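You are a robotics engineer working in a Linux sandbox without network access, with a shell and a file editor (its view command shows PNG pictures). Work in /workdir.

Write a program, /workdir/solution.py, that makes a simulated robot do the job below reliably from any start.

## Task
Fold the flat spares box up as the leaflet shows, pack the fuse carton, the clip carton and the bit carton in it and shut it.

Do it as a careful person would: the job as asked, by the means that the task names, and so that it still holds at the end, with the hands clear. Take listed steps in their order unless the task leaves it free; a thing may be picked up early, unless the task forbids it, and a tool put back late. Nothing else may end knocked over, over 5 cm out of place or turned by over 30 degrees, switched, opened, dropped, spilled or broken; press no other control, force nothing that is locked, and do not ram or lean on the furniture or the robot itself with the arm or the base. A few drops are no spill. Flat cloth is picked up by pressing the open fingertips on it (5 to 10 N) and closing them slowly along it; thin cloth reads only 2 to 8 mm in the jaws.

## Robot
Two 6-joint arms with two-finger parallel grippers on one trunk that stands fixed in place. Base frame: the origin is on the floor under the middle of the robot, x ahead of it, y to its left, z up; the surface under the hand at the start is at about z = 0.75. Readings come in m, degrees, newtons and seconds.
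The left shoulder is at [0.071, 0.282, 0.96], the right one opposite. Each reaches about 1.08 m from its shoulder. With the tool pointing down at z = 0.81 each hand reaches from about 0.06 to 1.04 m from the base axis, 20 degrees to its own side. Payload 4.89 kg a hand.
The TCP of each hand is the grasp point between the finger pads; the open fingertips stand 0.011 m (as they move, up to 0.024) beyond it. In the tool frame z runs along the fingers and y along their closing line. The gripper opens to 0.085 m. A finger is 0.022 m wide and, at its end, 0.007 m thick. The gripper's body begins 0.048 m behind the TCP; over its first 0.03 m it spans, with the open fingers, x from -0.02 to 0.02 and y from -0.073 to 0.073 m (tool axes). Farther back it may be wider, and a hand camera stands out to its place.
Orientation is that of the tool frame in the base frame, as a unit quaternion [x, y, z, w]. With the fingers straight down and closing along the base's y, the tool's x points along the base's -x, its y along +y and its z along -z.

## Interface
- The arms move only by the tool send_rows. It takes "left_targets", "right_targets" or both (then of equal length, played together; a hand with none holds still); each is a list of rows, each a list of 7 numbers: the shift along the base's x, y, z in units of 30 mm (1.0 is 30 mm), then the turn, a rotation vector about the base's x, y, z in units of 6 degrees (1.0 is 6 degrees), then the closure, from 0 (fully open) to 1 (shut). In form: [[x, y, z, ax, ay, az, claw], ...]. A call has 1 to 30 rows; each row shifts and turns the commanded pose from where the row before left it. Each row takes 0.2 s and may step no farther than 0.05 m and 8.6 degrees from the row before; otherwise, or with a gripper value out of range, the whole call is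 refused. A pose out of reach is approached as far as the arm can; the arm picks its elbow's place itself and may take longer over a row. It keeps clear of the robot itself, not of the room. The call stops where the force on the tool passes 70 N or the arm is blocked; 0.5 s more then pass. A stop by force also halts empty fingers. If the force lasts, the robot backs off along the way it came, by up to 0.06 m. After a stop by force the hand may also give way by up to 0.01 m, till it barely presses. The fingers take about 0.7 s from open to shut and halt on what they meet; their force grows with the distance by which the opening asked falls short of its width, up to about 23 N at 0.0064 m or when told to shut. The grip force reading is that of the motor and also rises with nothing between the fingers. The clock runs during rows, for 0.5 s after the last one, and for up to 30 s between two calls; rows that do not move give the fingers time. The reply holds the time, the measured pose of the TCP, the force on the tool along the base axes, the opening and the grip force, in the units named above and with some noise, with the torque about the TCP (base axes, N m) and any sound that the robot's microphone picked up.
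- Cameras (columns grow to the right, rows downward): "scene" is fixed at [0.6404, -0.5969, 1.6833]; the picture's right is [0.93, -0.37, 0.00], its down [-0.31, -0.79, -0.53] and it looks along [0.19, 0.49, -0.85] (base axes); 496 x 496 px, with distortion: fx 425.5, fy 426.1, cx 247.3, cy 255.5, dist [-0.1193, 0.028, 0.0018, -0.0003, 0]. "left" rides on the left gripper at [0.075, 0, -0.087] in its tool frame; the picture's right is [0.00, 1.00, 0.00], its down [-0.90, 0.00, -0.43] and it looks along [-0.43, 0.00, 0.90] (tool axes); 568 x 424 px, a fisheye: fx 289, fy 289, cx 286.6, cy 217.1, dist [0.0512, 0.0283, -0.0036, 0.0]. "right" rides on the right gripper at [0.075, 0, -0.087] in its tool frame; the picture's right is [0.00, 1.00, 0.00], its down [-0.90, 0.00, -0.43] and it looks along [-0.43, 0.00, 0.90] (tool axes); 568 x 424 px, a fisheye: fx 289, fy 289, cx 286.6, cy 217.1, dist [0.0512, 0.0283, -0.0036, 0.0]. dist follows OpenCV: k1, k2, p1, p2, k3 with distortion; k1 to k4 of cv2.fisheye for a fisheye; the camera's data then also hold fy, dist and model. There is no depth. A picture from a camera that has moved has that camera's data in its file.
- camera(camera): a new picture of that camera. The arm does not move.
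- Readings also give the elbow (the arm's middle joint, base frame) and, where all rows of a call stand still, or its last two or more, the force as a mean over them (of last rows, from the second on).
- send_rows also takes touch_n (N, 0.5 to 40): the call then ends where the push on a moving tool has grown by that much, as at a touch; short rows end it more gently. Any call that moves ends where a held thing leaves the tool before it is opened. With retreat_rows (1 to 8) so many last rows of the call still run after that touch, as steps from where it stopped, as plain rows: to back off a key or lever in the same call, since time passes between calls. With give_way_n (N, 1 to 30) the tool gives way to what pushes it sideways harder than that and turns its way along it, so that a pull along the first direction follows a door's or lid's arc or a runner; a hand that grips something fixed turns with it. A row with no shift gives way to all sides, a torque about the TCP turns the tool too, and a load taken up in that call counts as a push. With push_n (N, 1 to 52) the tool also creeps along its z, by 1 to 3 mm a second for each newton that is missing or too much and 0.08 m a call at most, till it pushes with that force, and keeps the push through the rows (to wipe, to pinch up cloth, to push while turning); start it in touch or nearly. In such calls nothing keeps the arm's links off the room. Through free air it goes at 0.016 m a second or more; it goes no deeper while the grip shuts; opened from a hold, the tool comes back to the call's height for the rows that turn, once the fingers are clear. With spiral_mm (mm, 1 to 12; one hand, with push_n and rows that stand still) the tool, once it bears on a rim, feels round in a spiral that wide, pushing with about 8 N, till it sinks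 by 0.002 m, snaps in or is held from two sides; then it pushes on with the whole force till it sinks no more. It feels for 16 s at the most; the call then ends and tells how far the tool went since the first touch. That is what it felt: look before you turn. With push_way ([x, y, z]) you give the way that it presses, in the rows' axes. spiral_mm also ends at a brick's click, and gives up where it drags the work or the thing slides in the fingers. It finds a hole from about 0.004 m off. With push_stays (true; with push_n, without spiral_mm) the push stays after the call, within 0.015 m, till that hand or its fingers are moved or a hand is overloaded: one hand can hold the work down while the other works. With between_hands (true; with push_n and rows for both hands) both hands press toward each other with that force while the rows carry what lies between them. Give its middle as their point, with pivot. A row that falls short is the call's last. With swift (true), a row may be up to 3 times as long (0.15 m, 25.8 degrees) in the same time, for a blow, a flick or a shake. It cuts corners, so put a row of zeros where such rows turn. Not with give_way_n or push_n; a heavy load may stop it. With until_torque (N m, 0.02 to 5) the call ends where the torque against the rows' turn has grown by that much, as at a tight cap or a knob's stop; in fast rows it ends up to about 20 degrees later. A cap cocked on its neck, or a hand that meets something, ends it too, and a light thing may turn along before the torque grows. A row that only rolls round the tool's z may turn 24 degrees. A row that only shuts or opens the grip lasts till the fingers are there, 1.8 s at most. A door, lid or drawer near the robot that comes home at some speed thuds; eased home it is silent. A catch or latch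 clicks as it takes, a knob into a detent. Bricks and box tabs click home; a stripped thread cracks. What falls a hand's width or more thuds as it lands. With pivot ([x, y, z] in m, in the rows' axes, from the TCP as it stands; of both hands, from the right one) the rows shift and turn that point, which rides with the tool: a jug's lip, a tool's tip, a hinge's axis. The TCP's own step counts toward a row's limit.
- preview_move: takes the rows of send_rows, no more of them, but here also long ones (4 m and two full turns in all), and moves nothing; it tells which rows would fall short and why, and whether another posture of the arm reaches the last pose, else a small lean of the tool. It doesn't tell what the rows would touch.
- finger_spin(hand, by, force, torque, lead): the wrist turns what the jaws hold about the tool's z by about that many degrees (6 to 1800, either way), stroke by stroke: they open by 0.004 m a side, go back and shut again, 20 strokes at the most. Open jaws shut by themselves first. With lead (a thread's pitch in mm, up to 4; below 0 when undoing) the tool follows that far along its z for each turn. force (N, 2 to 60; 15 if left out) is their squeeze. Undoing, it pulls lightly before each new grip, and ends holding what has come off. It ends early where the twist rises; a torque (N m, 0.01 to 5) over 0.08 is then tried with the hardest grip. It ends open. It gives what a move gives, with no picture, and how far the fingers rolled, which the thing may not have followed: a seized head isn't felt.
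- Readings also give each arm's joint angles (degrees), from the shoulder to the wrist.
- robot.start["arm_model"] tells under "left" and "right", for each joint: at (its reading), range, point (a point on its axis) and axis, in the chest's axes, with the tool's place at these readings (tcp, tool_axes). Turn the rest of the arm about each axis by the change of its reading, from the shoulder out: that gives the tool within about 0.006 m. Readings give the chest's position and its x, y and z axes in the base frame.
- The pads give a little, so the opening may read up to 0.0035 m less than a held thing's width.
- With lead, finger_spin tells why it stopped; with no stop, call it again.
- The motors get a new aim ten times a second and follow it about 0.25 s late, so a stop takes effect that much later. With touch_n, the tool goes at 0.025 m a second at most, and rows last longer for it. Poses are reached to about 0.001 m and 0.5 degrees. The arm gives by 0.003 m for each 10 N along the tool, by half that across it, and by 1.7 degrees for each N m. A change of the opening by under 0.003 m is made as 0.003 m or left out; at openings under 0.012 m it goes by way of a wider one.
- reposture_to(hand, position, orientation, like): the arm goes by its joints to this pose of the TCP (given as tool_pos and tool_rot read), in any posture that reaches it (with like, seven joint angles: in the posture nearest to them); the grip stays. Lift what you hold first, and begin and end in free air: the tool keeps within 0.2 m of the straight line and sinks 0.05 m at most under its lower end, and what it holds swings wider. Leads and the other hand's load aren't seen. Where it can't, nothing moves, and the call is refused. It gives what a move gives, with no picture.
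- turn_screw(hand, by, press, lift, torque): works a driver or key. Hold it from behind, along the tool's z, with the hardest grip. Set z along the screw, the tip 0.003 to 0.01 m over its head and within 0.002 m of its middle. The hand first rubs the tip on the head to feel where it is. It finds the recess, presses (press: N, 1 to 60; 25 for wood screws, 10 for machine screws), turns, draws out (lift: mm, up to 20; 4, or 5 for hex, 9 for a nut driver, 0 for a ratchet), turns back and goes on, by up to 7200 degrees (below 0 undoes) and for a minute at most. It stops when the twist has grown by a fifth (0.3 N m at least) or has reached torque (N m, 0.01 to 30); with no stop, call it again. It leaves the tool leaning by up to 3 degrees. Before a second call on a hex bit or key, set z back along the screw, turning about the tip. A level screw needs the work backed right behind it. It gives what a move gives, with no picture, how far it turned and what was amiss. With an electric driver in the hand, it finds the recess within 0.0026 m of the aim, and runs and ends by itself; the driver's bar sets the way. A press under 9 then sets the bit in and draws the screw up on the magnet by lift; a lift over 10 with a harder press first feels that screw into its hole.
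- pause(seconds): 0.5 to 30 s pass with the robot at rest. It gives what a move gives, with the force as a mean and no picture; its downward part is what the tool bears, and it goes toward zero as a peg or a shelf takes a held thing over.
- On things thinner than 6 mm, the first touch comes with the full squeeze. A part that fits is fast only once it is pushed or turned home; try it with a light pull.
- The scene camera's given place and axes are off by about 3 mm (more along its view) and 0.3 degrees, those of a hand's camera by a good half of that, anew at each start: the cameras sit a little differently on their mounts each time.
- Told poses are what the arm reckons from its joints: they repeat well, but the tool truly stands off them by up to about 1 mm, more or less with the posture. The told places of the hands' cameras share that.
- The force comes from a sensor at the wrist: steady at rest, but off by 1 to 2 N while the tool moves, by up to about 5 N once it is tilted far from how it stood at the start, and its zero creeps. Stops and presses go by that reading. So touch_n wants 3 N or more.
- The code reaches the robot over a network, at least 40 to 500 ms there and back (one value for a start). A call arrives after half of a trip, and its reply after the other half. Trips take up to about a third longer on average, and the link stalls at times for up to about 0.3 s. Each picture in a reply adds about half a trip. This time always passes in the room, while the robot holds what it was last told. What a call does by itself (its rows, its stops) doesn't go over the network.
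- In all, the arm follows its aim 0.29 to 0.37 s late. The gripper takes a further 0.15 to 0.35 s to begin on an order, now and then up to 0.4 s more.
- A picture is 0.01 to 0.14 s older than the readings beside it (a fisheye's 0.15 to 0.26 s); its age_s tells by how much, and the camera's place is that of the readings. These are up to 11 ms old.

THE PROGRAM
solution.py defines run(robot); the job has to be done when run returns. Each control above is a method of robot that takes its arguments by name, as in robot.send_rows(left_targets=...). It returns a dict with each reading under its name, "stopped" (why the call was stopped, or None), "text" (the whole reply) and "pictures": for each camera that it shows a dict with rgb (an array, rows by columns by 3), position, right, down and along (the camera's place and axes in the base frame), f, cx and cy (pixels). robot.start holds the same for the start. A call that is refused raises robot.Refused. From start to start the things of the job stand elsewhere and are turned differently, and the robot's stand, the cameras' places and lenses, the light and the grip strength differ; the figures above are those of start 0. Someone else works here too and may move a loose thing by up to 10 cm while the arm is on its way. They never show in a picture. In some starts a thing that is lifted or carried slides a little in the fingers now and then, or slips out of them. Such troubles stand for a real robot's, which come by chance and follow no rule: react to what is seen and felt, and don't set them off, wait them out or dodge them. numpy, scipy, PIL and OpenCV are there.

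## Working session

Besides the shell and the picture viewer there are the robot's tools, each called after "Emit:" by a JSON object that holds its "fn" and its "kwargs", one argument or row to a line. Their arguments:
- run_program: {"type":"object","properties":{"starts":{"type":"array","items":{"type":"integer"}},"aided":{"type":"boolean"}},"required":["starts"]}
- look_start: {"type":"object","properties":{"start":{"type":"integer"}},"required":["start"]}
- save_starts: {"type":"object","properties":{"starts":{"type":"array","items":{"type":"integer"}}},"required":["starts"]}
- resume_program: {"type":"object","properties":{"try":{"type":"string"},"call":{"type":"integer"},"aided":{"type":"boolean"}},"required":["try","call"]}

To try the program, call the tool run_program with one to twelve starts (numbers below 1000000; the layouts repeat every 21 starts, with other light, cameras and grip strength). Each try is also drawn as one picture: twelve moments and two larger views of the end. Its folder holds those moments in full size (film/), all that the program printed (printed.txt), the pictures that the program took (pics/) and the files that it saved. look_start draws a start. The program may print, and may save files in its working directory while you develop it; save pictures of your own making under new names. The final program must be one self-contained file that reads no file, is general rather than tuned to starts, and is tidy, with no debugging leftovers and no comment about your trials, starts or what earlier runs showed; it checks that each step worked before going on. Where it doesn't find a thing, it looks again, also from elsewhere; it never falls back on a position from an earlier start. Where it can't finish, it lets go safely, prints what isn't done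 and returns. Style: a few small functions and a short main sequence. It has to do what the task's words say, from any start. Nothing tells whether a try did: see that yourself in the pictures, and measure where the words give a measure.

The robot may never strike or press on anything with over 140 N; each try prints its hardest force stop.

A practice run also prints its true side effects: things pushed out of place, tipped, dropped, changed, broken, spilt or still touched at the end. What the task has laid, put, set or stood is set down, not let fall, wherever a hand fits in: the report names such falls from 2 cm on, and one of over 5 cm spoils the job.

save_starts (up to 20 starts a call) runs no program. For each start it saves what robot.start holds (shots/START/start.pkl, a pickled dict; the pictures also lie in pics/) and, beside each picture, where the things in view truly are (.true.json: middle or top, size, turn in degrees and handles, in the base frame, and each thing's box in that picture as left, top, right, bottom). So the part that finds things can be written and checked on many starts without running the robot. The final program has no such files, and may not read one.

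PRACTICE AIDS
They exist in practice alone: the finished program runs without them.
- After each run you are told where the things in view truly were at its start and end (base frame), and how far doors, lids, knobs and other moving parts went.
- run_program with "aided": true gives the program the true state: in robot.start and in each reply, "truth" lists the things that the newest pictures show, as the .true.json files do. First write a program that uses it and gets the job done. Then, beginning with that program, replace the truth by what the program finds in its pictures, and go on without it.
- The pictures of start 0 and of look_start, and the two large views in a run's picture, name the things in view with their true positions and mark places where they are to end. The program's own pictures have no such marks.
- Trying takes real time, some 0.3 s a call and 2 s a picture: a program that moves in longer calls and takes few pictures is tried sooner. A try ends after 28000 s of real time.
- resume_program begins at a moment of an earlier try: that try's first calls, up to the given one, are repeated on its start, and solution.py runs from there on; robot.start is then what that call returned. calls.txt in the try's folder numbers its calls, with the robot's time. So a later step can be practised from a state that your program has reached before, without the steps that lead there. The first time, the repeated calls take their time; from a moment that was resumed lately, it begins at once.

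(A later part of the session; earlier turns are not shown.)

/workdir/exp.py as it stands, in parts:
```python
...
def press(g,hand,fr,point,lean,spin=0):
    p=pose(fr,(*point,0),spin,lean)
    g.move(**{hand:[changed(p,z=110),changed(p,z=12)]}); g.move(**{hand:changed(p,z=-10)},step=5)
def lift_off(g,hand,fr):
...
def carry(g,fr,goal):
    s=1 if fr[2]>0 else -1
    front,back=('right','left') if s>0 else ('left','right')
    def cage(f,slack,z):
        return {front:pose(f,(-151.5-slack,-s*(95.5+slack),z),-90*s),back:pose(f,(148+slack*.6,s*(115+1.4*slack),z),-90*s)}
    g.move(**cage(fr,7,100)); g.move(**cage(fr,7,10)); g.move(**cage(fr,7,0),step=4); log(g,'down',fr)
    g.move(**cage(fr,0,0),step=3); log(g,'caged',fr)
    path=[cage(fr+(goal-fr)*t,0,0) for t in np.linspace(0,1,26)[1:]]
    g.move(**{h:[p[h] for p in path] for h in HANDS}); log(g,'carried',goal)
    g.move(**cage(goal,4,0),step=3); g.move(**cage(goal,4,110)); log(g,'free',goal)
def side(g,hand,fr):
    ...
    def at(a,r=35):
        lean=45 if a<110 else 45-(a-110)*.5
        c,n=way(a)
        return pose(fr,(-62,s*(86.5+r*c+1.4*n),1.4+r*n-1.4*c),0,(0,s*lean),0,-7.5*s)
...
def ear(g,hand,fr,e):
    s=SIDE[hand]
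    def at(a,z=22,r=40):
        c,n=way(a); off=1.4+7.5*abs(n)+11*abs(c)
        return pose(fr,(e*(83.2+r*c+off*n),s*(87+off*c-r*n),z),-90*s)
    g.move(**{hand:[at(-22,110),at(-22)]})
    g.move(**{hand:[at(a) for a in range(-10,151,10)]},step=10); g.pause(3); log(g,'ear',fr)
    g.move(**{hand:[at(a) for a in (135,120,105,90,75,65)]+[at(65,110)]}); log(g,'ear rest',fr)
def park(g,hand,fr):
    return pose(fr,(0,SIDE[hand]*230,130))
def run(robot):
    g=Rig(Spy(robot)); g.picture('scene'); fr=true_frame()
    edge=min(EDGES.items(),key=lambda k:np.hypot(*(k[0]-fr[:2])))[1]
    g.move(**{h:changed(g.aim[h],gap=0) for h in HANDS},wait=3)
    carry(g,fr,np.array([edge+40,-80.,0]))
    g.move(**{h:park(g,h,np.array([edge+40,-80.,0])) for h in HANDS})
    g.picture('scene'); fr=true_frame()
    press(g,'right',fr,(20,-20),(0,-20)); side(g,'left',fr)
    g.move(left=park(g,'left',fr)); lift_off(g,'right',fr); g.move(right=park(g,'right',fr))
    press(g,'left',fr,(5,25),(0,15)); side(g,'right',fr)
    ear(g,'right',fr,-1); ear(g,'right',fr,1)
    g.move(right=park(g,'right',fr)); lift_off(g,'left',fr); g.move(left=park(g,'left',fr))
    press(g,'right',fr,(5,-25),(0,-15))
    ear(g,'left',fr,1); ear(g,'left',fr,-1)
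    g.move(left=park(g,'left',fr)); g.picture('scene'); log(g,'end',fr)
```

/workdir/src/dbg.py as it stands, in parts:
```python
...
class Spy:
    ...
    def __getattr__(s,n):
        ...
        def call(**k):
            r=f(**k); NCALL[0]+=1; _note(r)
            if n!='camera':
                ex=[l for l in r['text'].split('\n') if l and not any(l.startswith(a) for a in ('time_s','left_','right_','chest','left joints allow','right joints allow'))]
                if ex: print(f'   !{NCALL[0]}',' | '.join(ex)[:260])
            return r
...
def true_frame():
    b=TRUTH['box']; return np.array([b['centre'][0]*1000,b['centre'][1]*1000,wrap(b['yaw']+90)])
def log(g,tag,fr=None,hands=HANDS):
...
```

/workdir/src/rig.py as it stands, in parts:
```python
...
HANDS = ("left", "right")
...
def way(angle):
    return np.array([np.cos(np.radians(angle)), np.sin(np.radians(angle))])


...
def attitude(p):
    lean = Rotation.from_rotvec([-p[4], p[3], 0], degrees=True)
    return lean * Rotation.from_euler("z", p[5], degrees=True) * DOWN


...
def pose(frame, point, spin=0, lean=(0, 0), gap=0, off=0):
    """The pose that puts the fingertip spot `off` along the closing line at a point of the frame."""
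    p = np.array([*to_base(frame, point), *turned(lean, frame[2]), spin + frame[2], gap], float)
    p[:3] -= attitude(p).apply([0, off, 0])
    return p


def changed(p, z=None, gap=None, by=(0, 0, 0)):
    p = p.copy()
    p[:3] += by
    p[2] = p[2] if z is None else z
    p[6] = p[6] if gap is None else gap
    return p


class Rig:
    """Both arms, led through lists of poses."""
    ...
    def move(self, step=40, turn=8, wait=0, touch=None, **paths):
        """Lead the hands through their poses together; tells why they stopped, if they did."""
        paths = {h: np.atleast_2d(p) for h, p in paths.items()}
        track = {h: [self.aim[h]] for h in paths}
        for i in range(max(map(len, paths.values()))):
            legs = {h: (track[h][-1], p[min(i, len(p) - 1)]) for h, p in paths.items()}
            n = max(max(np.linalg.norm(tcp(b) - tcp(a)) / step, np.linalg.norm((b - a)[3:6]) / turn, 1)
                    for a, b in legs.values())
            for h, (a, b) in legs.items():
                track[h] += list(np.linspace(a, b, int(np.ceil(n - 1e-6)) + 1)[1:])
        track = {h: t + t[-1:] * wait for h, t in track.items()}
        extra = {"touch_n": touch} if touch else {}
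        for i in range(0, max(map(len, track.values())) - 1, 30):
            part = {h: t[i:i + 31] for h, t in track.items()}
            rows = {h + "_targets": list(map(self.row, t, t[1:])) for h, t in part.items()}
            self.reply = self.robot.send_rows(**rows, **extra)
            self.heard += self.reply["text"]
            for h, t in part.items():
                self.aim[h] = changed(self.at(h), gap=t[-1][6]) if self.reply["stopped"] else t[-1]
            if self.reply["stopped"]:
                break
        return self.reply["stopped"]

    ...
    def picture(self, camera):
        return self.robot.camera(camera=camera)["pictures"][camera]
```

Emit:
{"fn": "run_program", "kwargs": {
  "starts": [2],
  "aided": true
}}

```text
start 2: the program ran to its end; ended at 136 s after 49 calls; force stops 2, the hardest at 70 N; side effects: spares box is still touched; picture: runs/011_start2/film.png
truly, at the start (base frame, m): flat spares box middle [0.739, -0.137, 0.751], turned -1.0 degrees; fuse carton middle [0.627, 0.305, 0.769], turned -98.0 degrees; flat spares box inside top [0.739, -0.135, 0.753], turned -1.0 degrees; clip carton middle [0.709, 0.298, 0.769], turned -94.0 degrees; bit carton middle [0.79, 0.292, 0.768], turned -90.0 degrees; flat spares box left side middle [0.628, -0.134, 0.751], turned to 0.0 degrees (shut 90.0, open 0.0); flat spares box left front ear middle [0.626, -0.247, 0.751], turned to -0.0 degrees (shut 90.0, open 0.0); flat spares box left back ear middle [0.631, -0.024, 0.751], turned to 0.0 degrees (shut 90.0, open 0.0); spares board middle [0.709, 0.298, 0.754], turned -94.0 degrees; flat spares box front wall middle [0.737, -0.248, 0.751], turned to -0.0 degrees (shut 90.0, open 0.0); flat spares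 box wall top middle [0.736, -0.276, 0.751], turned to -0.0 degrees (shut 90.0, open 0.0); flat spares box back wall middle [0.742, -0.026, 0.751], turned to -0.0 degrees (shut 90.0, open 0.0); flat spares box inner wall middle [0.735, -0.303, 0.751], turned to -0.0 degrees (shut 90.0, open 0.0); flat spares box left lid wing middle [0.643, 0.086, 0.751], turned to 0.0 degrees (shut 90.0, open 0.0); flat spares box lid flap middle [0.746, 0.182, 0.751], turned to 0.0 degrees (shut 90.0, open 0.0); steel parts dish middle [0.68, 0.64, 0.762], turned -90.0 degrees
truly, at the end (base frame, m): flat spares box middle [0.552, -0.068, 0.751], turned -86.0 degrees; fuse carton middle [0.627, 0.305, 0.769], turned -98.0 degrees; flat spares box inside top [0.554, -0.068, 0.753], turned -86.0 degrees; clip carton middle [0.709, 0.298, 0.769], turned -94.0 degrees; bit carton middle [0.79, 0.292, 0.768], turned -90.0 degrees; flat spares box right side middle [0.56, -0.179, 0.752], turned to 0.1 degrees (shut 90.0, open 0.0); flat spares box back wall middle [0.663, -0.06, 0.751], turned to 0.0 degrees (shut 90.0, open 0.0); flat spares box left side middle [0.546, 0.025, 0.775], turned to 74.1 degrees (shut 90.0, open 0.0); flat spares box front wall middle [0.441, -0.075, 0.751], turned to -1.1 degrees (shut 90.0, open 0.0); flat spares box left back ear middle [0.635, 0.005, 0.782], turned to 80.0 degrees (shut 90.0, open 0.0); flat spares box left front ear middle [0.459, -0.008, 0.783], turned to 78.7 degrees (shut 90.0, open 0.0); flat spares box right back ear middle [0.67, -0.171, 0.752], turned to 0.2 degrees (shut 90.0, open 0.0); flat spares box right front ear middle [0.448, -0.186, 0.752], turned to 0.8 degrees (shut 90.0, open 0.0); flat spares box wall top middle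 [0.413, -0.077, 0.75], turned to -0.1 degrees (shut 90.0, open 0.0); flat spares box inner wall middle [0.386, -0.079, 0.75], turned to 0.0 degrees (shut 90.0, open 0.0); flat spares box lid middle [0.769, -0.053, 0.752], turned to -0.0 degrees (shut 90.0, open 0.0)
truly, parts that move: flat spares box left side turns from 90 (shut) to 0 (open) degrees: 0 at the start, 0 to 134.5 on the way, 74.1 at the end; flat spares box left front ear turns from 90 (shut) to 0 (open) degrees: -0 at the start, -0.5 to 138.4 on the way, 78.7 at the end; flat spares box left back ear turns from 90 (shut) to 0 (open) degrees: 0 at the start, -0.5 to 140.2 on the way, 80 at the end; flat spares box front wall turns from 90 (shut) to 0 (open) degrees: -0 at the start, -1.2 to -0 on the way, -1.1 at the end; flat spares box wall top turns from 90 (shut) to 0 (open) degrees: -0 at the start, -0.1 to -0 on the way, -0.1 at the end; flat spares box back wall turns from 90 (shut) to 0 (open) degrees: -0 at the start, -0.1 to 0.1 on the way, 0 at the end; flat spares box inner wall turns from 90 (shut) to 0 (open) degrees: -0 at the start, -0 to 0.1 on the way, 0 at the end; flat spares box left lid wing turns from 90 (shut) to 0 (open) degrees: 0 at the start, 0 to 0 on the way, 0 at the end
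ts limit at 70 N (the readings are from after the stop); the commanded pose is now the measured one
   !25 stops so far: 2, the hardest at 70 N
 25 side      l[ 6.5 24.3  3.5]g0 f[-0.3  0.3  1.3] r[ -60.7 -158.3    3. ]g0 f[ 0.8  0.  -0.8] box(-0,-1,0,h0,t0) L=78
   !26 stops so far: 2, the hardest at 70 N
 26 side rest l[ 6.4 24.2  3.6]g0 f[-0.3  0.6  1.4] r[ -61.8 -112.8  110.1]g0 f[ 0.8  0.  -1. ] box(-0,-1,0,h0,t0) L=78
   !27 stops so far: 2, the hardest at 70 N
   !28 stops so far: 2, the hardest at 70 N
   !29 stops so far: 2, the hardest at 70 N
 29 ear       l[ 6.5 24.1  3.5]g0 f[0.1 0.4 1.5] r[-54.6 -54.2  21.5]g0 f[ 0.2 -0.  -0.4] box(-0,-1,0,h0,t0) L=78
   !30 stops so far: 2, the hardest at 70 N
 30 ear rest  l[ 6.4 24.1  3.6]g0 f[0.4 0.4 0.9] r[-110.8  -55.9  110.1]g0 f[ 0.3  0.3 -0.2] box(-0,-1,0,h0,t0) L=78
   !31 stops so far: 2, the hardest at 70 N
   !32 stops so far: 2, the hardest at 70 N
   !33 stops so far: 2, the hardest at 70 N
 33 ear       l[ 6.5 24.1  3.5]g0 f[0.3 0.4 1.3] r[ 57.2 -53.8  22.1]g0 f[ 0.3  0.1 -0.1] box(-0,-1,0,h0,t0) L=78
   !34 stops so far: 2, the hardest at 70 N
 34 ear rest  l[ 6.4 24.2  3.5]g0 f[0.  0.5 1.3] r[113.  -55.7 110.3]g0 f[-0.1  0.  -0.8] box(-0,-1,0,h0,t0) L=78
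   !35 stops so far: 2, the hardest at 70 N
   !36 stops so far: 2, the hardest at 70 N
   !37 stops so far: 2, the hardest at 70 N
   !38 stops so far: 2, the hardest at 70 N
   !39 stops so far: 2, the hardest at 70 N
   !40 stops so far: 2, the hardest at 70 N
   !41 stops so far: 2, the hardest at 70 N
   !42 stops so far: 2, the hardest at 70 N
 42 ear       l[56.3 52.9 35.6]g0 f[ 0.5 -0.  -0.1] r[  7.5 -24.8   2.2]g0 f[-4.  -2.2 28.1] box(2,-1,0,h0,t0) L=75 lb=140
   !43 stops so far: 2, the hardest at 70 N
 43 ear rest  l[111.7  55.4 123.6]g0 f[ 0.   0.2 -0.1] r[  7.6 -24.7   2.2]g0 f[-3.2 -2.  27.7] box(2,-1,0,h0,t0) L=74 lb=80
   !44 stops so far: 2, the hardest at 70 N
   !45 stops so far: 2, the hardest at 70 N
   !46 stops so far: 2, the hardest at 70 N
 46 ear       l[-56.4  53.2  35.8]g0 f[-0.3 -0.7  0. ] r[  7.9 -24.6   2.2]g0 f[-2.7 -1.5 27.6] box(2,-1,0,h0,t0) L=76 lf=138 lb=80
   !47 stops so far: 2, the hardest at 70 N
 47 ear rest  l[-112.2   54.8  123.4]g0 f[ 0.1  0.1 -0.2] r[  7.8 -24.5   2.2]g0 f[-2.3 -1.7 27.4] box(2,-1,0,h0,t0) L=74 lf=79 lb=80
   !48 stops so far: 2, the hardest at 70 N
 49 end       l[  0.4 228.5 143.7]g0 f[ 0.1 -0.4 -0.2] r[  7.8 -24.4   2.2]g0 f[-2.6 -1.3 27.6] box(2,-1,0,h0,t0) L=74 lf=79 lb=80
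```

```bash
cd /workdir && grep -v "stops so far: ., the hardest at 70 N$" runs/011_start2/printed.txt | head -22 | cut -c1-330
```

```text
  5 down      l[152.2 125.1   0.5]g0 f[0.1 0.1 0.4] r[-158.1 -102.3    0.4]g0 f[-0.3  0.1  0.1] box(0,0,0,h0,t0) 
  6 caged     l[148.2 115.7   0.8]g0 f[0.5 0.4 0.1] r[-151.9  -95.6   -0.4]g0 f[-0.3  0.3 -0.1] box(0,0,0,h0,t0) 
  7 carried   l[148.4 115.1   2.7]g0 f[0.  2.2 6.6] r[-151.9  -95.4    0.1]g0 f[ 0.  -0.5 -1. ] box(8,10,1,h4,t0) 
  9 free      l[150.5 120.5 110.9]g0 f[-0.3  0.1  0.2] r[-155.9  -99.8  109.5]g0 f[-0.4 -0.6 -0.1] box(10,13,1,h4,t0) 
 16 side      l[-61.6  66.3  23.9]g0 f[1.4 5.2 3.2] r[ 21.2 -21.1   2.5]g0 f[-4.1 -2.3 28.4] box(0,0,0,h0,t0) L=134
 17 side rest l[-62.3 112.5 111.3]g0 f[0.5 1.5 1.3] r[ 21.2 -21.1   2.5]g0 f[-4.1 -2.  28.5] box(0,0,0,h0,t0) L=78
   !23 stops so far: 1, the hardest at 70 N | stopped in row 11 (right hand): the force on the tool passed its limit at 70 N (the readings are from after the stop); the commanded pose is now the measured one
   !24 stops so far: 2, the hardest at 70 N | stopped in row 4 (right hand): the force on the tool passed its limit at 70 N (the readings are from after the stop); the commanded pose is now the measured one
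 25 side      l[ 6.5 24.3  3.5]g0 f[-0.3  0.3  1.3] r[ -60.7 -158.3    3. ]g0 f[ 0.8  0.  -0.8] box(-0,-1,0,h0,t0) L=78
 26 side rest l[ 6.4 24.2  3.6]g0 f[-0.3  0.6  1.4] r[ -61.8 -112.8  110.1]g0 f[ 0.8  0.  -1. ] box(-0,-1,0,h0,t0) L=78
 29 ear       l[ 6.5 24.1  3.5]g0 f[0.1 0.4 1.5] r[-54.6 -54.2  21.5]g0 f[ 0.2 -0.  -0.4] box(-0,-1,0,h0,t0) L=78
 30 ear rest  l[ 6.4 24.1  3.6]g0 f[0.4 0.4 0.9] r[-110.8  -55.9  110.1]g0 f[ 0.3  0.3 -0.2] box(-0,-1,0,h0,t0) L=78
 33 ear       l[ 6.5 24.1  3.5]g0 f[0.3 0.4 1.3] r[ 57.2 -53.8  22.1]g0 f[ 0.3  0.1 -0.1] box(-0,-1,0,h0,t0) L=78
 34 ear rest  l[ 6.4 24.2  3.5]g0 f[0.  0.5 1.3] r[113.  -55.7 110.3]g0 f[-0.1  0.  -0.8] box(-0,-1,0,h0,t0) L=78
 42 ear       l[56.3 52.9 35.6]g0 f[ 0.5 -0.  -0.1] r[  7.5 -24.8   2.2]g0 f[-4.  -2.2 28.1] box(2,-1,0,h0,t0) L=75 lb=140
 43 ear rest  l[111.7  55.4 123.6]g0 f[ 0.   0.2 -0.1] r[  7.6 -24.7   2.2]g0 f[-3.2 -2.  27.7] box(2,-1,0,h0,t0) L=74 lb=80
 46 ear       l[-56.4  53.2  35.8]g0 f[-0.3 -0.7  0. ] r[  7.9 -24.6   2.2]g0 f[-2.7 -1.5 27.6] box(2,-1,0,h0,t0) L=76 lf=138 lb=80
 47 ear rest  l[-112.2   54.8  123.4]g0 f[ 0.1  0.1 -0.2] r[  7.8 -24.5   2.2]g0 f[-2.3 -1.7 27.4] box(2,-1,0,h0,t0) L=74 lf=79 lb=80
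 49 end       l[  0.4 228.5 143.7]g0 f[ 0.1 -0.4 -0.2] r[  7.8 -24.4   2.2]g0 f[-2.6 -1.3 27.6] box(2,-1,0,h0,t0) L=74 lf=79 lb=80
```

View /workdir/runs/011_start2/film.png

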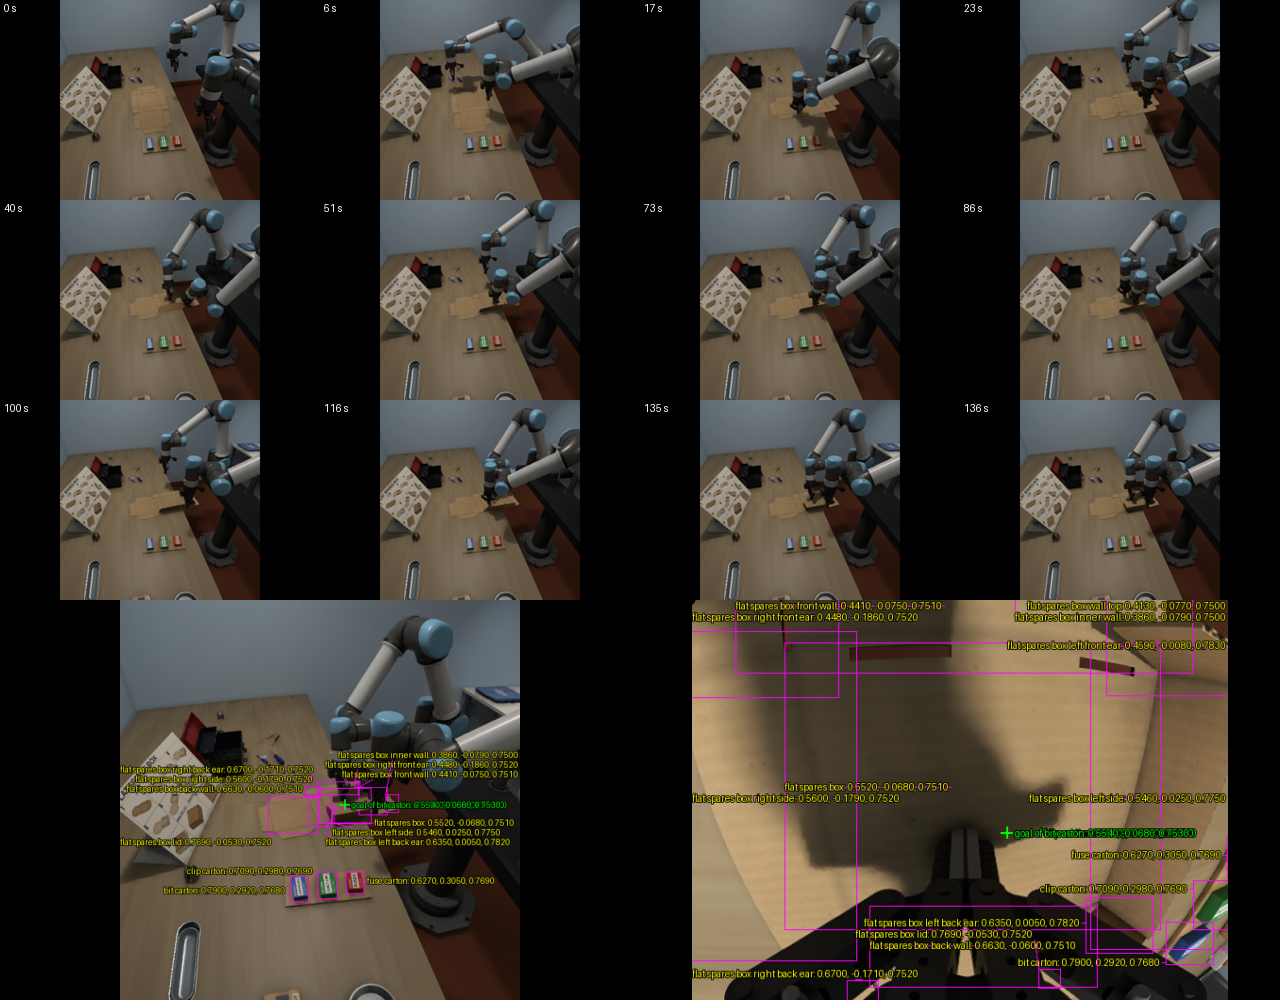

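```bash
cd /workdir && python3 - <<'EOF'
s=open('src/rig.py').read()
s=s.replace('''            for h, t in part.items():
                self.aim[h] = changed(self.at(h), gap=t[-1][6]) if self.reply["stopped"] else t[-1]
            if self.reply["stopped"]:
                break
''','''            self.aim.update({h: t[-1] for h, t in part.items()})
            if self.reply["stopped"]:
                self.aim = {h: changed(self.at(h), gap=self.aim[h][6]) for h in HANDS}
                break
''')
open('src/rig.py','w').write(s)
s=open('src/dbg.py').read()
s=s.replace("'right joints allow'))]","'right joints allow','stops so far'))]")
open('src/dbg.py','w').write(s)
s=open('exp.py').read()
s=s.replace('''g.move(**cage(fr,7,0),step=4); log(g,'down',fr)
    g.move(**cage(fr,0,0),step=3); log(g,'caged',fr)
    path=[cage(fr+(goal-fr)*t,0,0) for t in np.linspace(0,1,26)[1:]]
    g.move(**{h:[p[h] for p in path] for h in HANDS}); log(g,'carried',goal)
    g.move(**cage(goal,4,0),step=3);''','''g.move(**cage(fr,7,-2),step=4); log(g,'down',fr)
    g.move(**cage(fr,0,-2),step=3); log(g,'caged',fr)
    path=[cage(fr+(goal-fr)*t,0,-2) for t in np.linspace(0,1,31)[1:]]
    g.move(**{h:[p[h] for p in path] for h in HANDS}); log(g,'carried',goal)
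    g.move(**cage(goal,4,0),step=3);''')
s=s.replace('edge+40','edge+32').replace('at(143)','at(146)')
s=s.replace("def at(a,z=22,r=40):","def at(a,z=20,r=40):").replace("s*(87+off*c-r*n)","s*(89+off*c-r*n)").replace("range(-10,151,10)","range(-10,161,10)")
s=s.replace('''    g.move(left=park(g,'left',fr)); g.picture('scene'); log(g,'end',fr)
''','''    g.move(left=park(g,'left',fr)); g.picture('scene'); log(g,'end',fr)
''')
open('exp.py','w').write(s)
EOF
cat src/rig.py src/dbg.py exp.py > solution.py
```

```text
(no output)
```

Emit:
{"fn": "run_program", "kwargs": {
  "starts": [2],
  "aided": true
}}

```text
start 2: the program ran to its end; ended at 140 s after 49 calls; force stops 0; side effects: spares box is still touched; picture: runs/012_start2/film.png
truly, at the start (base frame, m): flat spares box middle [0.739, -0.137, 0.751], turned -1.0 degrees; fuse carton middle [0.627, 0.305, 0.769], turned -98.0 degrees; flat spares box inside top [0.739, -0.135, 0.753], turned -1.0 degrees; clip carton middle [0.709, 0.298, 0.769], turned -94.0 degrees; bit carton middle [0.79, 0.292, 0.768], turned -90.0 degrees; flat spares box left side middle [0.628, -0.134, 0.751], turned to 0.0 degrees (shut 90.0, open 0.0); flat spares box left front ear middle [0.626, -0.247, 0.751], turned to -0.0 degrees (shut 90.0, open 0.0); flat spares box left back ear middle [0.631, -0.024, 0.751], turned to 0.0 degrees (shut 90.0, open 0.0); spares board middle [0.709, 0.298, 0.754], turned -94.0 degrees; flat spares box front wall middle [0.737, -0.248, 0.751], turned to -0.0 degrees (shut 90.0, open 0.0); flat spares box wall top middle [0.736, -0.276, 0.751], turned to -0.0 degrees (shut 90.0, open 0.0); flat spares box back wall middle [0.742, -0.026, 0.751], turned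 to -0.0 degrees (shut 90.0, open 0.0); flat spares box inner wall middle [0.735, -0.303, 0.751], turned to -0.0 degrees (shut 90.0, open 0.0); flat spares box left lid wing middle [0.643, 0.086, 0.751], turned to 0.0 degrees (shut 90.0, open 0.0); flat spares box lid flap middle [0.746, 0.182, 0.751], turned to 0.0 degrees (shut 90.0, open 0.0); steel parts dish middle [0.68, 0.64, 0.762], turned -90.0 degrees
truly, at the end (base frame, m): flat spares box middle [0.542, -0.078, 0.751], turned -89.0 degrees; fuse carton middle [0.627, 0.305, 0.769], turned -98.0 degrees; flat spares box inside top [0.543, -0.078, 0.753], turned -89.0 degrees; clip carton middle [0.709, 0.298, 0.769], turned -94.0 degrees; bit carton middle [0.79, 0.292, 0.768], turned -90.0 degrees; flat spares box right side middle [0.543, -0.171, 0.775], turned to 74.8 degrees (shut 90.0, open 0.0); flat spares box right back ear middle [0.626, -0.143, 0.782], turned to 89.6 degrees (shut 90.0, open 0.0); flat spares box right front ear middle [0.459, -0.145, 0.783], turned to 88.0 degrees (shut 90.0, open 0.0); flat spares box back wall middle [0.653, -0.076, 0.751], turned to 0.0 degrees (shut 90.0, open 0.0); flat spares box front wall middle [0.43, -0.08, 0.751], turned to -1.2 degrees (shut 90.0, open 0.0); flat spares box left side middle [0.54, 0.015, 0.775], turned to 73.2 degrees (shut 90.0, open 0.0); flat spares box left back ear middle [0.623, -0.01, 0.783], turned to 90.6 degrees (shut 90.0, open 0.0); flat spares box left front ear middle [0.457, -0.014, 0.783], turned to 88.5 degrees (shut 90.0, open 0.0); flat spares box wall top middle [0.403, -0.081, 0.75], turned to -0.1 degrees (shut 90.0, open 0.0); flat spares box inner wall middle [0.375, -0.081, 0.75], turned to 0.0 degrees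 (shut 90.0, open 0.0); flat spares box lid middle [0.759, -0.074, 0.752], turned to -0.0 degrees (shut 90.0, open 0.0)
truly, parts that move: flat spares box left side turns from 90 (shut) to 0 (open) degrees: 0 at the start, 0 to 135.7 on the way, 73.2 at the end; flat spares box left front ear turns from 90 (shut) to 0 (open) degrees: -0 at the start, -2.6 to 154.7 on the way, 88.5 at the end; flat spares box left back ear turns from 90 (shut) to 0 (open) degrees: 0 at the start, -2.6 to 158 on the way, 90.6 at the end; flat spares box front wall turns from 90 (shut) to 0 (open) degrees: -0 at the start, -1.3 to -0 on the way, -1.2 at the end; flat spares box wall top turns from 90 (shut) to 0 (open) degrees: -0 at the start, -0.1 to -0 on the way, -0.1 at the end; flat spares box back wall turns from 90 (shut) to 0 (open) degrees: -0 at the start, -0 to 0.1 on the way, 0 at the end; flat spares box inner wall turns from 90 (shut) to 0 (open) degrees: -0 at the start, -0 to -0 on the way, 0 at the end; flat spares box left lid wing turns from 90 (shut) to 0 (open) degrees: 0 at the start, 0 to 0 on the way, 0 at the end
  5 down      l[152.1 124.5  -0.3]g0 f[0.5 0.8 3. ] r[-158.7 -102.5   -0.3]g0 f[-0.5  0.2  2. ] box(0,0,0,h0,t0) 
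  6 caged     l[147.8 115.   -0.1]g0 f[1.2 1.8 2.8] r[-152.1  -96.8   -0.4]g0 f[-2.2 -1.9  3.8] box(0,0,0,h0,t0) 
  7 carried   l[148.9 115.9  -0.1]g0 f[0.5 2.3 2.7] r[-152.4  -95.7   -2. ]g0 f[-0.2  0.  -0.4] box(6,2,0,h1,t0) 
  9 free      l[150.4 121.2 110.3]g0 f[ 0.5  0.3 -0.3] r[-155.6  -99.6  110.7]g0 f[ 0.3  0.1 -0.3] box(6,2,1,h1,t0) 
 16 side      l[-61.   65.6  23. ]g0 f[0.3 5.7 4.5] r[ 21.1 -20.7   2.3]g0 f[-4.3 -2.6 28.6] box(-0,-1,0,h0,t0) L=136 lf=-3 lb=-3
 17 side rest l[-61.7 113.3 111.4]g0 f[0.4 1.3 0.9] r[ 21.3 -21.1   2.5]g0 f[-4.9 -2.  28.6] box(1,-1,0,h0,t0) L=78
 25 side      l[ 6.4 25.1  2.5]g0 f[-2.2  4.6 27.2] r[-61.3 -66.2  22.2]g0 f[ 0.6 -5.9  3.8] box(2,-0,0,h0,t0) L=78 R=138 rf=-6 rb=-6
 26 side rest l[ 6.6 25.   2.6]g0 f[-2.7  2.7 25.7] r[ -61.2 -113.8  110. ]g0 f[ 0.1  0.6 -1.5] box(2,-1,0,h0,t0) L=78 R=79
 29 ear       l[ 7.2 24.5  2.5]g0 f[-1.4  1.6 25.5] r[-50.7 -62.1  20.2]g0 f[ 0.   0.6 -0.3] box(2,-1,0,h0,t0) L=78 R=75 rf=154
 30 ear rest  l[ 7.2 24.5  2.5]g0 f[-1.   1.8 24.8] r[-111.   -58.6  109.9]g0 f[-0.2  0.2 -0.4] box(2,-1,0,h0,t0) L=78 R=75 rf=88
 33 ear       l[ 7.4 24.4  2.5]g0 f[-1.1  1.2 25.2] r[ 51.1 -62.2  20.2]g0 f[0.1 0.3 0.2] box(2,-1,0,h0,t0) L=78 R=75 rf=88 rb=156
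 34 ear rest  l[ 7.4 24.3  2.5]g0 f[-0.2  1.3 24.9] r[112.3 -58.6 110.1]g0 f[-0.1  0.  -0.7] box(2,-1,0,h0,t0) L=78 R=75 rf=88 rb=90
 42 ear       l[50.2 62.  20.8]g0 f[ 0.8 -0.5  0.3] r[  6.2 -25.1   2.4]g0 f[-4.1 -0.8 27.7] box(3,-0,0,h0,t0) L=73 R=75 rf=88 lb=158 rb=90
 43 ear rest  l[110.8  58.6 111.4]g0 f[ 0.2  0.3 -0.6] r[  6.3 -25.1   2.4]g0 f[-3.  -0.6 27. ] box(3,-0,0,h0,t0) L=73 R=75 rf=88 lb=91 rb=90
 46 ear       l[-50.8  62.6  21.2]g0 f[ 0.1 -0.3  0. ] r[  6.8 -25.    2.4]g0 f[-2.3 -0.3 27.3] box(4,-0,0,h0,t0) L=73 R=75 lf=155 rf=88 lb=91 rb=90
 47 ear rest  l[-112.2   58.7  110.8]g0 f[ 0.2 -0.2 -0.2] r[  6.9 -24.9   2.4]g0 f[-1.3  0.2 27.3] box(4,-0,0,h0,t0) L=73 R=75 lf=88 rf=88 lb=91 rb=90
 49 end       l[  0.3 230.7 131.5]g0 f[ 0.2 -0.2 -0.1] r[  6.9 -24.9   2.4]g0 f[-1.4 -0.3 27.7] box(4,-0,0,h0,t0) L=73 R=75 lf=88 rf=88 lb=91 rb=90
```

```bash
cd /workdir && python3 - <<'EOF'
s=open('exp.py').read()
i=s.index('def run(robot)')
open('steps.py','w').write(s[:i]+'''
def front_pose(fr,f,phi,y):
    """f: front wall angle, phi: inner wall's angle to it"""
    lean=float(np.interp(phi,[35,100],[45,0]))
    t=min(90,.55*phi)
    if phi==0:
        c,n=way(f); x,z=-86.6-85*c-1.4*n,1.4+85*n-1.4*c
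    else:
        c,n=way(phi); ct,st=way(t)
        x,z=-86.6+6.9*st+30*n-1.4*c,50.4+6.9*ct+30*c+1.4*n
    gap=45 if phi<=90 else min(45,x+89)
    return pose(fr,(x,y,z),-90,(-lean,0),gap,gap/2+(7.5 if phi+lean<90 else 0))
''')
open('exp.py','w').write('''
def run(robot):
    g=Rig(Spy(robot)); g.picture('scene'); fr=true_frame()
    press(g,'right',fr,(10,-25),(0,-22),90)
    ear(g,'left',fr,1); ear(g,'left',fr,-1)
    g.picture('scene'); fr=true_frame()
    P=lambda f,phi: front_pose(fr,f,phi,35)
    out=changed(P(0,0),by=(-45,0,-25))
    g.move(left=[changed(out,z=110),out,changed(P(0,0),z=out[2])]); log(g,'under',fr)
    g.move(left=[P(f,0) for f in range(-5,61,5)],wait=1); log(g,'F60',fr)
    g.move(left=[P(f,0) for f in range(65,91,5)],wait=1); log(g,'F90',fr)
    for a in (30,60,90,120,150,180):
        g.move(left=[P(90,b) for b in range(a-25,a+1,5)],wait=1); log(g,f'phi{a}',fr)
    g.move(left=changed(g.aim['left'],gap=0),wait=5); log(g,'pinch',fr)
    g.move(left=changed(g.aim['left'],gap=30),wait=5); log(g,'open',fr)
    g.move(left=changed(g.aim['left'],z=110)); g.picture('left'); log(g,'up',fr)
''')
EOF
cat src/rig.py src/dbg.py steps.py exp.py > solution.py; sed -n 34,39p runs/012_start2/calls.txt
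```

```text
34 96.9 s send_rows
35 100.1 s send_rows
36 101.5 s send_rows
37 103.3 s send_rows
38 106.7 s send_rows
39 108.5 s send_rows
```

Emit:
{"fn": "resume_program", "kwargs": {
  "try": "012_start2",
  "call": 37,
  "aided": true
}}

```text
start 2: the program ran to its end; ended at 170 s after 25 calls; force stops 0; side effects: spares box is still touched; picture: runs/013_start2/film.png
truly, at the start (base frame, m): flat spares box middle [0.739, -0.137, 0.751], turned -1.0 degrees; fuse carton middle [0.627, 0.305, 0.769], turned -98.0 degrees; flat spares box inside top [0.739, -0.135, 0.753], turned -1.0 degrees; clip carton middle [0.709, 0.298, 0.769], turned -94.0 degrees; bit carton middle [0.79, 0.292, 0.768], turned -90.0 degrees; flat spares box left side middle [0.628, -0.134, 0.751], turned to 0.0 degrees (shut 90.0, open 0.0); flat spares box left front ear middle [0.626, -0.247, 0.751], turned to -0.0 degrees (shut 90.0, open 0.0); flat spares box left back ear middle [0.631, -0.024, 0.751], turned to 0.0 degrees (shut 90.0, open 0.0); spares board middle [0.709, 0.298, 0.754], turned -94.0 degrees; flat spares box front wall middle [0.737, -0.248, 0.751], turned to -0.0 degrees (shut 90.0, open 0.0); flat spares box wall top middle [0.736, -0.276, 0.751], turned to -0.0 degrees (shut 90.0, open 0.0); flat spares box back wall middle [0.742, -0.026, 0.751], turned to -0.0 degrees (shut 90.0, open 0.0); flat spares box inner wall middle [0.735, -0.303, 0.751], turned to -0.0 degrees (shut 90.0, open 0.0); flat spares box left lid wing middle [0.643, 0.086, 0.751], turned to 0.0 degrees (shut 90.0, open 0.0); flat spares box lid flap middle [0.746, 0.182, 0.751], turned to 0.0 degrees (shut 90.0, open 0.0); steel parts dish middle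 [0.68, 0.64, 0.762], turned -90.0 degrees
truly, at the end (base frame, m): flat spares box middle [0.543, -0.078, 0.751], turned -89.0 degrees; fuse carton middle [0.627, 0.305, 0.769], turned -98.0 degrees; flat spares box inside top [0.544, -0.078, 0.753], turned -89.0 degrees; clip carton middle [0.709, 0.298, 0.769], turned -94.0 degrees; bit carton middle [0.79, 0.292, 0.768], turned -90.0 degrees; flat spares box right side middle [0.544, -0.171, 0.775], turned to 74.8 degrees (shut 90.0, open 0.0); flat spares box right back ear middle [0.627, -0.143, 0.782], turned to 89.5 degrees (shut 90.0, open 0.0); flat spares box right front ear middle [0.46, -0.145, 0.783], turned to 88.0 degrees (shut 90.0, open 0.0); flat spares box back wall middle [0.654, -0.076, 0.751], turned to 0.0 degrees (shut 90.0, open 0.0); flat spares box left front ear middle [0.458, -0.014, 0.783], turned to 89.0 degrees (shut 90.0, open 0.0); flat spares box left back ear middle [0.625, -0.01, 0.783], turned to 89.2 degrees (shut 90.0, open 0.0); flat spares box front wall middle [0.431, -0.08, 0.751], turned to -1.2 degrees (shut 90.0, open 0.0); flat spares box left side middle [0.541, 0.015, 0.775], turned to 73.3 degrees (shut 90.0, open 0.0); flat spares box wall top middle [0.404, -0.081, 0.75], turned to -0.1 degrees (shut 90.0, open 0.0); flat spares box inner wall middle [0.376, -0.081, 0.75], turned to 0.0 degrees (shut 90.0, open 0.0); flat spares box lid middle [0.76, -0.074, 0.752], turned to -0.0 degrees (shut 90.0, open 0.0)
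truly, parts that move: flat spares box left side turns from 90 (shut) to 0 (open) degrees: 0 at the start, 0 to 135.7 on the way, 73.3 at the end; flat spares box left front ear turns from 90 (shut) to 0 (open) degrees: -0 at the start, -2.6 to 155.7 on the way, 89 at the end; flat spares box left back ear turns from 90 (shut) to 0 (open) degrees: 0 at the start, -2.6 to 155.6 on the way, 89.2 at the end; flat spares box front wall turns from 90 (shut) to 0 (open) degrees: -0 at the start, -1.3 to -0 on the way, -1.2 at the end; flat spares box wall top turns from 90 (shut) to 0 (open) degrees: -0 at the start, -0.1 to -0 on the way, -0.1 at the end; flat spares box back wall turns from 90 (shut) to 0 (open) degrees: -0 at the start, -0 to 0.1 on the way, 0 at the end; flat spares box inner wall turns from 90 (shut) to 0 (open) degrees: -0 at the start, -0 to -0 on the way, 0 at the end; flat spares box left lid wing turns from 90 (shut) to 0 (open) degrees: 0 at the start, 0 to 0 on the way, 0 at the end
0.2  0.2] r[ 10.8 -25.5   5.9]g0 f[-5.7 -0.5 38.9] box(1,1,0,h0,t0) L=72 R=75 rf=88 lb=156 rb=90
  7 ear rest  l[111.8  58.6 109.3]g0 f[ 0.3  0.5 -0.5] r[ 11.  -25.4   5.9]g0 f[-5.1 -0.2 38.6] box(2,1,0,h0,t0) L=72 R=75 rf=88 lb=89 rb=90
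 10 ear       l[-49.7  62.4  19.5]g0 f[ 0.4 -0.4  0.1] r[ 11.6 -25.4   5.9]g0 f[-3.7  0.1 38.1] box(2,1,0,h0,t0) L=73 R=75 lf=156 rf=88 lb=89 rb=90
 11 ear rest  l[-110.8   58.3  109.2]g0 f[ 0.4 -0.2 -0.1] r[ 11.7 -25.4   5.9]g0 f[-3.  -0.2 37.5] box(2,1,0,h0,t0) L=73 R=75 lf=89 rf=88 lb=89 rb=90
   !13 left hand out of reach, approached as far as the arm can: row 10 (row 10: the arm would meet the robot's body; short by 0.011 m and 0.0 degrees)
 13 under     l[-237.6   36.5  -35.9]g45 f[ 1.9 -0.4  1.7] r[  9.8 -26.3   5.9]g0 f[-3.2  0.1 38.3] box(0,0,0,h0,t0) L=73 R=75 lf=89 rf=88 lb=89 rb=90
 14 F60       l[-196.6   35.8   63.8]g45 f[ 1.4 -0.6  0.8] r[  9.9 -26.3   5.8]g0 f[-2.9  0.1 38.3] box(0,0,0,h0,t0) L=73 R=75 lf=89 rf=88 lb=89 rb=90
 15 F90       l[-154.    36.    75.9]g45 f[ 1.2 -0.4  1.4] r[  9.9 -26.3   5.8]g0 f[-2.9  0.2 38.1] box(0,0,0,h0,t0) L=73 R=75 lf=89 rf=88 lb=89 rb=90
 16 phi30     l[-137.    36.3   73.1]g45 f[ 1.8 -0.4  1.6] r[ 10.  -26.3   5.8]g0 f[-2.7  0.1 38.2] box(0,0,0,h0,t0) L=73 R=75 lf=89 rf=88 lb=89 rb=90
 17 phi60     l[-128.3   35.5   69.3]g45 f[ 0.9 -0.4  1. ] r[ 10.  -26.3   5.8]g0 f[-2.5  0.1 38.2] box(0,0,0,h0,t0) L=73 R=75 lf=89 rf=88 lb=89 rb=90
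 18 phi90     l[-118.3   35.4   64.2]g45 f[ 0.1 -0.   0.4] r[ 10.  -26.3   5.9]g0 f[-2.7  0.  38.4] box(1,-0,0,h0,t0) L=73 R=75 lf=89 rf=88 lb=89 rb=90
 19 phi120    l[-116.2   35.7   50.4]g35 f[0.1 0.1 0.2] r[ 10.1 -26.3   5.9]g0 f[-2.2  0.2 38.1] box(1,-0,0,h0,t0) L=73 R=75 lf=89 rf=88 lb=89 rb=90
 20 phi150    l[-121.2   35.5   36.5]g24 f[ 0.1 -0.   0.1] r[ 10.1 -26.3   5.9]g0 f[-2.1 -0.1 38.2] box(1,-0,0,h0,t0) L=73 R=75 lf=89 rf=88 lb=89 rb=90
 21 phi180    l[-128.2   36.2   30.7]g10 f[ 0.5 -0.   0. ] r[ 10.1 -26.3   5.9]g0 f[-2.1 -0.1 37.9] box(1,-0,0,h0,t0) L=73 R=75 lf=89 rf=88 lb=89 rb=90
 22 pinch     l[-128.3   36.3   30.5]g0 f[ 0.3 -0.   0.2] r[ 10.1 -26.3   5.9]g0 f[-2.   0.  37.7] box(1,-0,0,h0,t0) L=73 R=75 lf=89 rf=88 lb=89 rb=90
 23 open      l[-128.2   35.9   30.6]g30 f[ 0.1 -0.   0.2] r[ 10.2 -26.3   5.9]g0 f[-2.   0.2 38. ] box(1,-0,0,h0,t0) L=73 R=75 lf=89 rf=88 lb=89 rb=90
 25 up        l[-128.2   35.6  121. ]g30 f[0.3 0.2 0. ] r[ 10.2 -26.3   5.9]g0 f[-1.7 -0.4 38.3] box(1,-0,0,h0,t0) L=73 R=75 lf=89 rf=88 lb=89 rb=90
```

```bash
cd /workdir && python3 - <<'EOF'
s=open('src/rig.py').read()
s=s.replace('''            if self.reply["stopped"]:
                self.aim = {h: changed(self.at(h), gap=self.aim[h][6]) for h in HANDS}
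                break
        return self.reply["stopped"]
''','''            if self.reply["stopped"]:
                self.aim = {h: changed(self.at(h), gap=self.aim[h][6]) for h in HANDS}
                return self.reply["stopped"]
            if "out of reach" in self.reply["text"]:
                self.aim.update({h: changed(self.at(h), gap=self.aim[h][6]) for h in part})
                return "out of reach"
        return None
''')
open('src/rig.py','w').write(s)
s=open('steps.py').read()
s=s.replace('''g.move(**{hand:changed(p,z=-10)},step=5)''','''g.move(**{hand:changed(p,z=-7+np.abs(attitude(p).as_matrix()[2,:2])@[11,7.5])},step=5)''')
s=s.replace("[35,100],[45,0]","[35,100],[35,0]")
open('steps.py','w').write(s)
s=open('exp.py').read()
s=s.replace('''    out=changed(P(0,0),by=(-45,0,-25))
    g.move(left=[changed(out,z=110),out,changed(P(0,0),z=out[2])]); log(g,'under',fr)
''','''    under=changed(P(0,0),by=(-3,0,-32)); out=changed(under,by=attitude(under).apply([0,0,-50]))
    g.move(left=[changed(out,z=100),out,under]); log(g,'under',fr)
''').replace("range(-5,61,5)","range(-15,61,5)")
open('exp.py','w').write(s)
EOF
cat src/rig.py src/dbg.py steps.py exp.py > solution.py
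```

```text
(no output)
```

Emit:
{"fn": "resume_program", "kwargs": {
  "try": "012_start2",
  "call": 37,
  "aided": true
}}

```text
start 2: the program ran to its end; ended at 167 s after 25 calls; force stops 0; side effects: spares box is still touched; picture: runs/014_start2/film.png
truly, at the start (base frame, m): flat spares box middle [0.739, -0.137, 0.751], turned -1.0 degrees; fuse carton middle [0.627, 0.305, 0.769], turned -98.0 degrees; flat spares box inside top [0.739, -0.135, 0.753], turned -1.0 degrees; clip carton middle [0.709, 0.298, 0.769], turned -94.0 degrees; bit carton middle [0.79, 0.292, 0.768], turned -90.0 degrees; flat spares box left side middle [0.628, -0.134, 0.751], turned to 0.0 degrees (shut 90.0, open 0.0); flat spares box left front ear middle [0.626, -0.247, 0.751], turned to -0.0 degrees (shut 90.0, open 0.0); flat spares box left back ear middle [0.631, -0.024, 0.751], turned to 0.0 degrees (shut 90.0, open 0.0); spares board middle [0.709, 0.298, 0.754], turned -94.0 degrees; flat spares box front wall middle [0.737, -0.248, 0.751], turned to -0.0 degrees (shut 90.0, open 0.0); flat spares box wall top middle [0.736, -0.276, 0.751], turned to -0.0 degrees (shut 90.0, open 0.0); flat spares box back wall middle [0.742, -0.026, 0.751], turned to -0.0 degrees (shut 90.0, open 0.0); flat spares box inner wall middle [0.735, -0.303, 0.751], turned to -0.0 degrees (shut 90.0, open 0.0); flat spares box left lid wing middle [0.643, 0.086, 0.751], turned to 0.0 degrees (shut 90.0, open 0.0); flat spares box lid flap middle [0.746, 0.182, 0.751], turned to 0.0 degrees (shut 90.0, open 0.0); steel parts dish middle [0.68, 0.64, 0.762], turned -90.0 degrees
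truly, at the end (base frame, m): flat spares box middle [0.542, -0.078, 0.751], turned -89.0 degrees; fuse carton middle [0.627, 0.305, 0.769], turned -98.0 degrees; flat spares box inside top [0.543, -0.078, 0.753], turned -89.0 degrees; clip carton middle [0.709, 0.298, 0.769], turned -94.0 degrees; bit carton middle [0.79, 0.292, 0.768], turned -90.0 degrees; flat spares box right side middle [0.543, -0.171, 0.775], turned to 74.8 degrees (shut 90.0, open 0.0); flat spares box right back ear middle [0.626, -0.143, 0.782], turned to 89.5 degrees (shut 90.0, open 0.0); flat spares box right front ear middle [0.459, -0.144, 0.783], turned to 88.0 degrees (shut 90.0, open 0.0); flat spares box left front ear middle [0.457, -0.014, 0.783], turned to 89.1 degrees (shut 90.0, open 0.0); flat spares box back wall middle [0.653, -0.076, 0.751], turned to 0.0 degrees (shut 90.0, open 0.0); flat spares box left back ear middle [0.624, -0.01, 0.783], turned to 89.1 degrees (shut 90.0, open 0.0); flat spares box front wall middle [0.43, -0.08, 0.751], turned to -1.9 degrees (shut 90.0, open 0.0); flat spares box left side middle [0.54, 0.015, 0.775], turned to 73.4 degrees (shut 90.0, open 0.0); flat spares box wall top middle [0.403, -0.081, 0.75], turned to -0.4 degrees (shut 90.0, open 0.0); flat spares box inner wall middle [0.375, -0.081, 0.749], turned to -0.1 degrees (shut 90.0, open 0.0); flat spares box lid middle [0.759, -0.075, 0.751], turned to -0.0 degrees (shut 90.0, open 0.0)
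truly, parts that move: flat spares box left side turns from 90 (shut) to 0 (open) degrees: 0 at the start, 0 to 78.2 on the way, 73.4 at the end; flat spares box left front ear turns from 90 (shut) to 0 (open) degrees: -0 at the start, -1.1 to 155.6 on the way, 89.1 at the end; flat spares box left back ear turns from 90 (shut) to 0 (open) degrees: 0 at the start, -1.1 to 156.3 on the way, 89.1 at the end; flat spares box front wall turns from 90 (shut) to 0 (open) degrees: -0 at the start, -11.4 to -0 on the way, -1.9 at the end; flat spares box wall top turns from 90 (shut) to 0 (open) degrees: -0 at the start, -7.3 to -0 on the way, -0.4 at the end; flat spares box back wall turns from 90 (shut) to 0 (open) degrees: -0 at the start, -0 to -0 on the way, 0 at the end; flat spares box inner wall turns from 90 (shut) to 0 (open) degrees: -0 at the start, -6.5 to -0 on the way, -0.1 at the end; flat spares box left lid wing turns from 90 (shut) to 0 (open) degrees: 0 at the start, 0 to 0 on the way, 0 at the end
  6 ear       l[50.6 61.9 20.1]g0 f[ 0.8 -0.2  0. ] r[ 10.  -25.6   6. ]g0 f[-2.7 -0.5 21.9] box(1,1,0,h0,t0) L=74 R=75 rf=88 lb=156 rb=90
  7 ear rest  l[112.   58.4 110.5]g0 f[ 0.   0.7 -0.1] r[ 10.2 -25.4   6.2]g0 f[-2.2 -0.4 21.1] box(1,1,0,h0,t0) L=74 R=75 rf=88 lb=89 rb=90
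 10 ear       l[-50.1  62.   20. ]g0 f[-0.  -0.1  0.2] r[ 10.5 -25.3   6.1]g0 f[-1.3 -0.7 21.5] box(1,1,0,h0,t0) L=74 R=75 lf=156 rf=88 lb=89 rb=90
 11 ear rest  l[-111.5   58.2  110.2]g0 f[ 0.4  0.2 -0.3] r[ 10.6 -25.3   6.2]g0 f[-1.3 -1.  20.8] box(1,1,0,h0,t0) L=74 R=75 lf=89 rf=88 lb=89 rb=90
 13 under     l[-199.7   35.4  -49.1]g46 f[-1.6 -1.2  2.1] r[  9.7 -26.3   6.1]g0 f[-1.3 -0.2 21.7] box(0,0,0,h0,t0) L=74 R=75 lf=89 rf=88 lb=89 rb=90 F=-11 T=-7 I=-6
 14 F60       l[-154.2   35.3   56.8]g46 f[ 1.3 -0.3  1.2] r[  9.9 -26.3   6.1]g0 f[-0.6 -0.3 21.5] box(1,-0,0,h0,t0) L=74 R=75 lf=89 rf=88 lb=89 rb=90 F=-2
 15 F90       l[-112.4   35.1   68.7]g46 f[ 1.1 -0.2  1.6] r[  9.9 -26.3   6.1]g0 f[-0.4  0.  21. ] box(1,-0,0,h0,t0) L=74 R=75 lf=89 rf=88 lb=89 rb=90 F=-2
 16 phi30     l[-95.3  35.3  66.5]g46 f[ 1.5 -0.1  1.5] r[  9.9 -26.3   6.1]g0 f[-0.5 -0.3 21.2] box(1,-0,0,h0,t0) L=74 R=75 lf=89 rf=88 lb=89 rb=90 F=-2
 17 phi60     l[-85.4  34.7  61.1]g46 f[ 0.7 -0.4  1.1] r[  9.9 -26.3   6.1]g0 f[-0.4 -0.3 21.3] box(1,-0,0,h0,t0) L=74 R=75 lf=89 rf=88 lb=89 rb=90 F=-2
 18 phi90     l[-73.9  34.9  53.6]g46 f[-0.1  0.4  0.5] r[  9.9 -26.3   6.1]g0 f[-0.5 -0.4 21.2] box(1,-0,0,h0,t0) L=74 R=75 lf=89 rf=88 lb=89 rb=90 F=-2
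 19 phi120    l[-70.6  35.1  38.7]g34 f[-0.1  0.1 -0.1] r[  9.9 -26.3   6.1]g0 f[-0.3 -0.2 21.2] box(1,-0,0,h0,t0) L=74 R=75 lf=89 rf=88 lb=89 rb=90 F=-2
 20 phi150    l[-76.3  35.4  26. ]g26 f[ 0.4 -0.   0.2] r[  9.9 -26.3   6.1]g0 f[-0.1 -0.3 21.3] box(1,-0,0,h0,t0) L=74 R=75 lf=89 rf=88 lb=89 rb=90 F=-2
 21 phi180    l[-83.4  34.9  19.7]g11 f[-0.1  0.5  0.3] r[  9.9 -26.3   6.1]g0 f[-0.  -0.2 21. ] box(1,-0,0,h0,t0) L=74 R=75 lf=89 rf=88 lb=89 rb=90 F=-2
 22 pinch     l[-83.3  34.9  19.9]g3 f[2.8 0.3 0.3] r[  9.9 -26.3   6.1]g0 f[-0.4 -0.4 21.5] box(1,-0,0,h0,t0) L=73 R=75 lf=89 rf=88 lb=89 rb=90 F=-2
 23 open      l[-83.7  35.   19.9]g30 f[0.3 0.2 0.1] r[  9.9 -26.3   6.1]g0 f[-0.  -0.3 21.1] box(1,-0,0,h0,t0) L=73 R=75 lf=89 rf=88 lb=89 rb=90 F=-2
 25 up        l[-83.9  34.9 109.3]g30 f[ 0.4  0.1 -0.3] r[  9.9 -26.3   6.1]g0 f[-0.  -0.7 21.1] box(1,-0,0,h0,t0) L=73 R=75 lf=89 rf=88 lb=89 rb=90 F=-2
```

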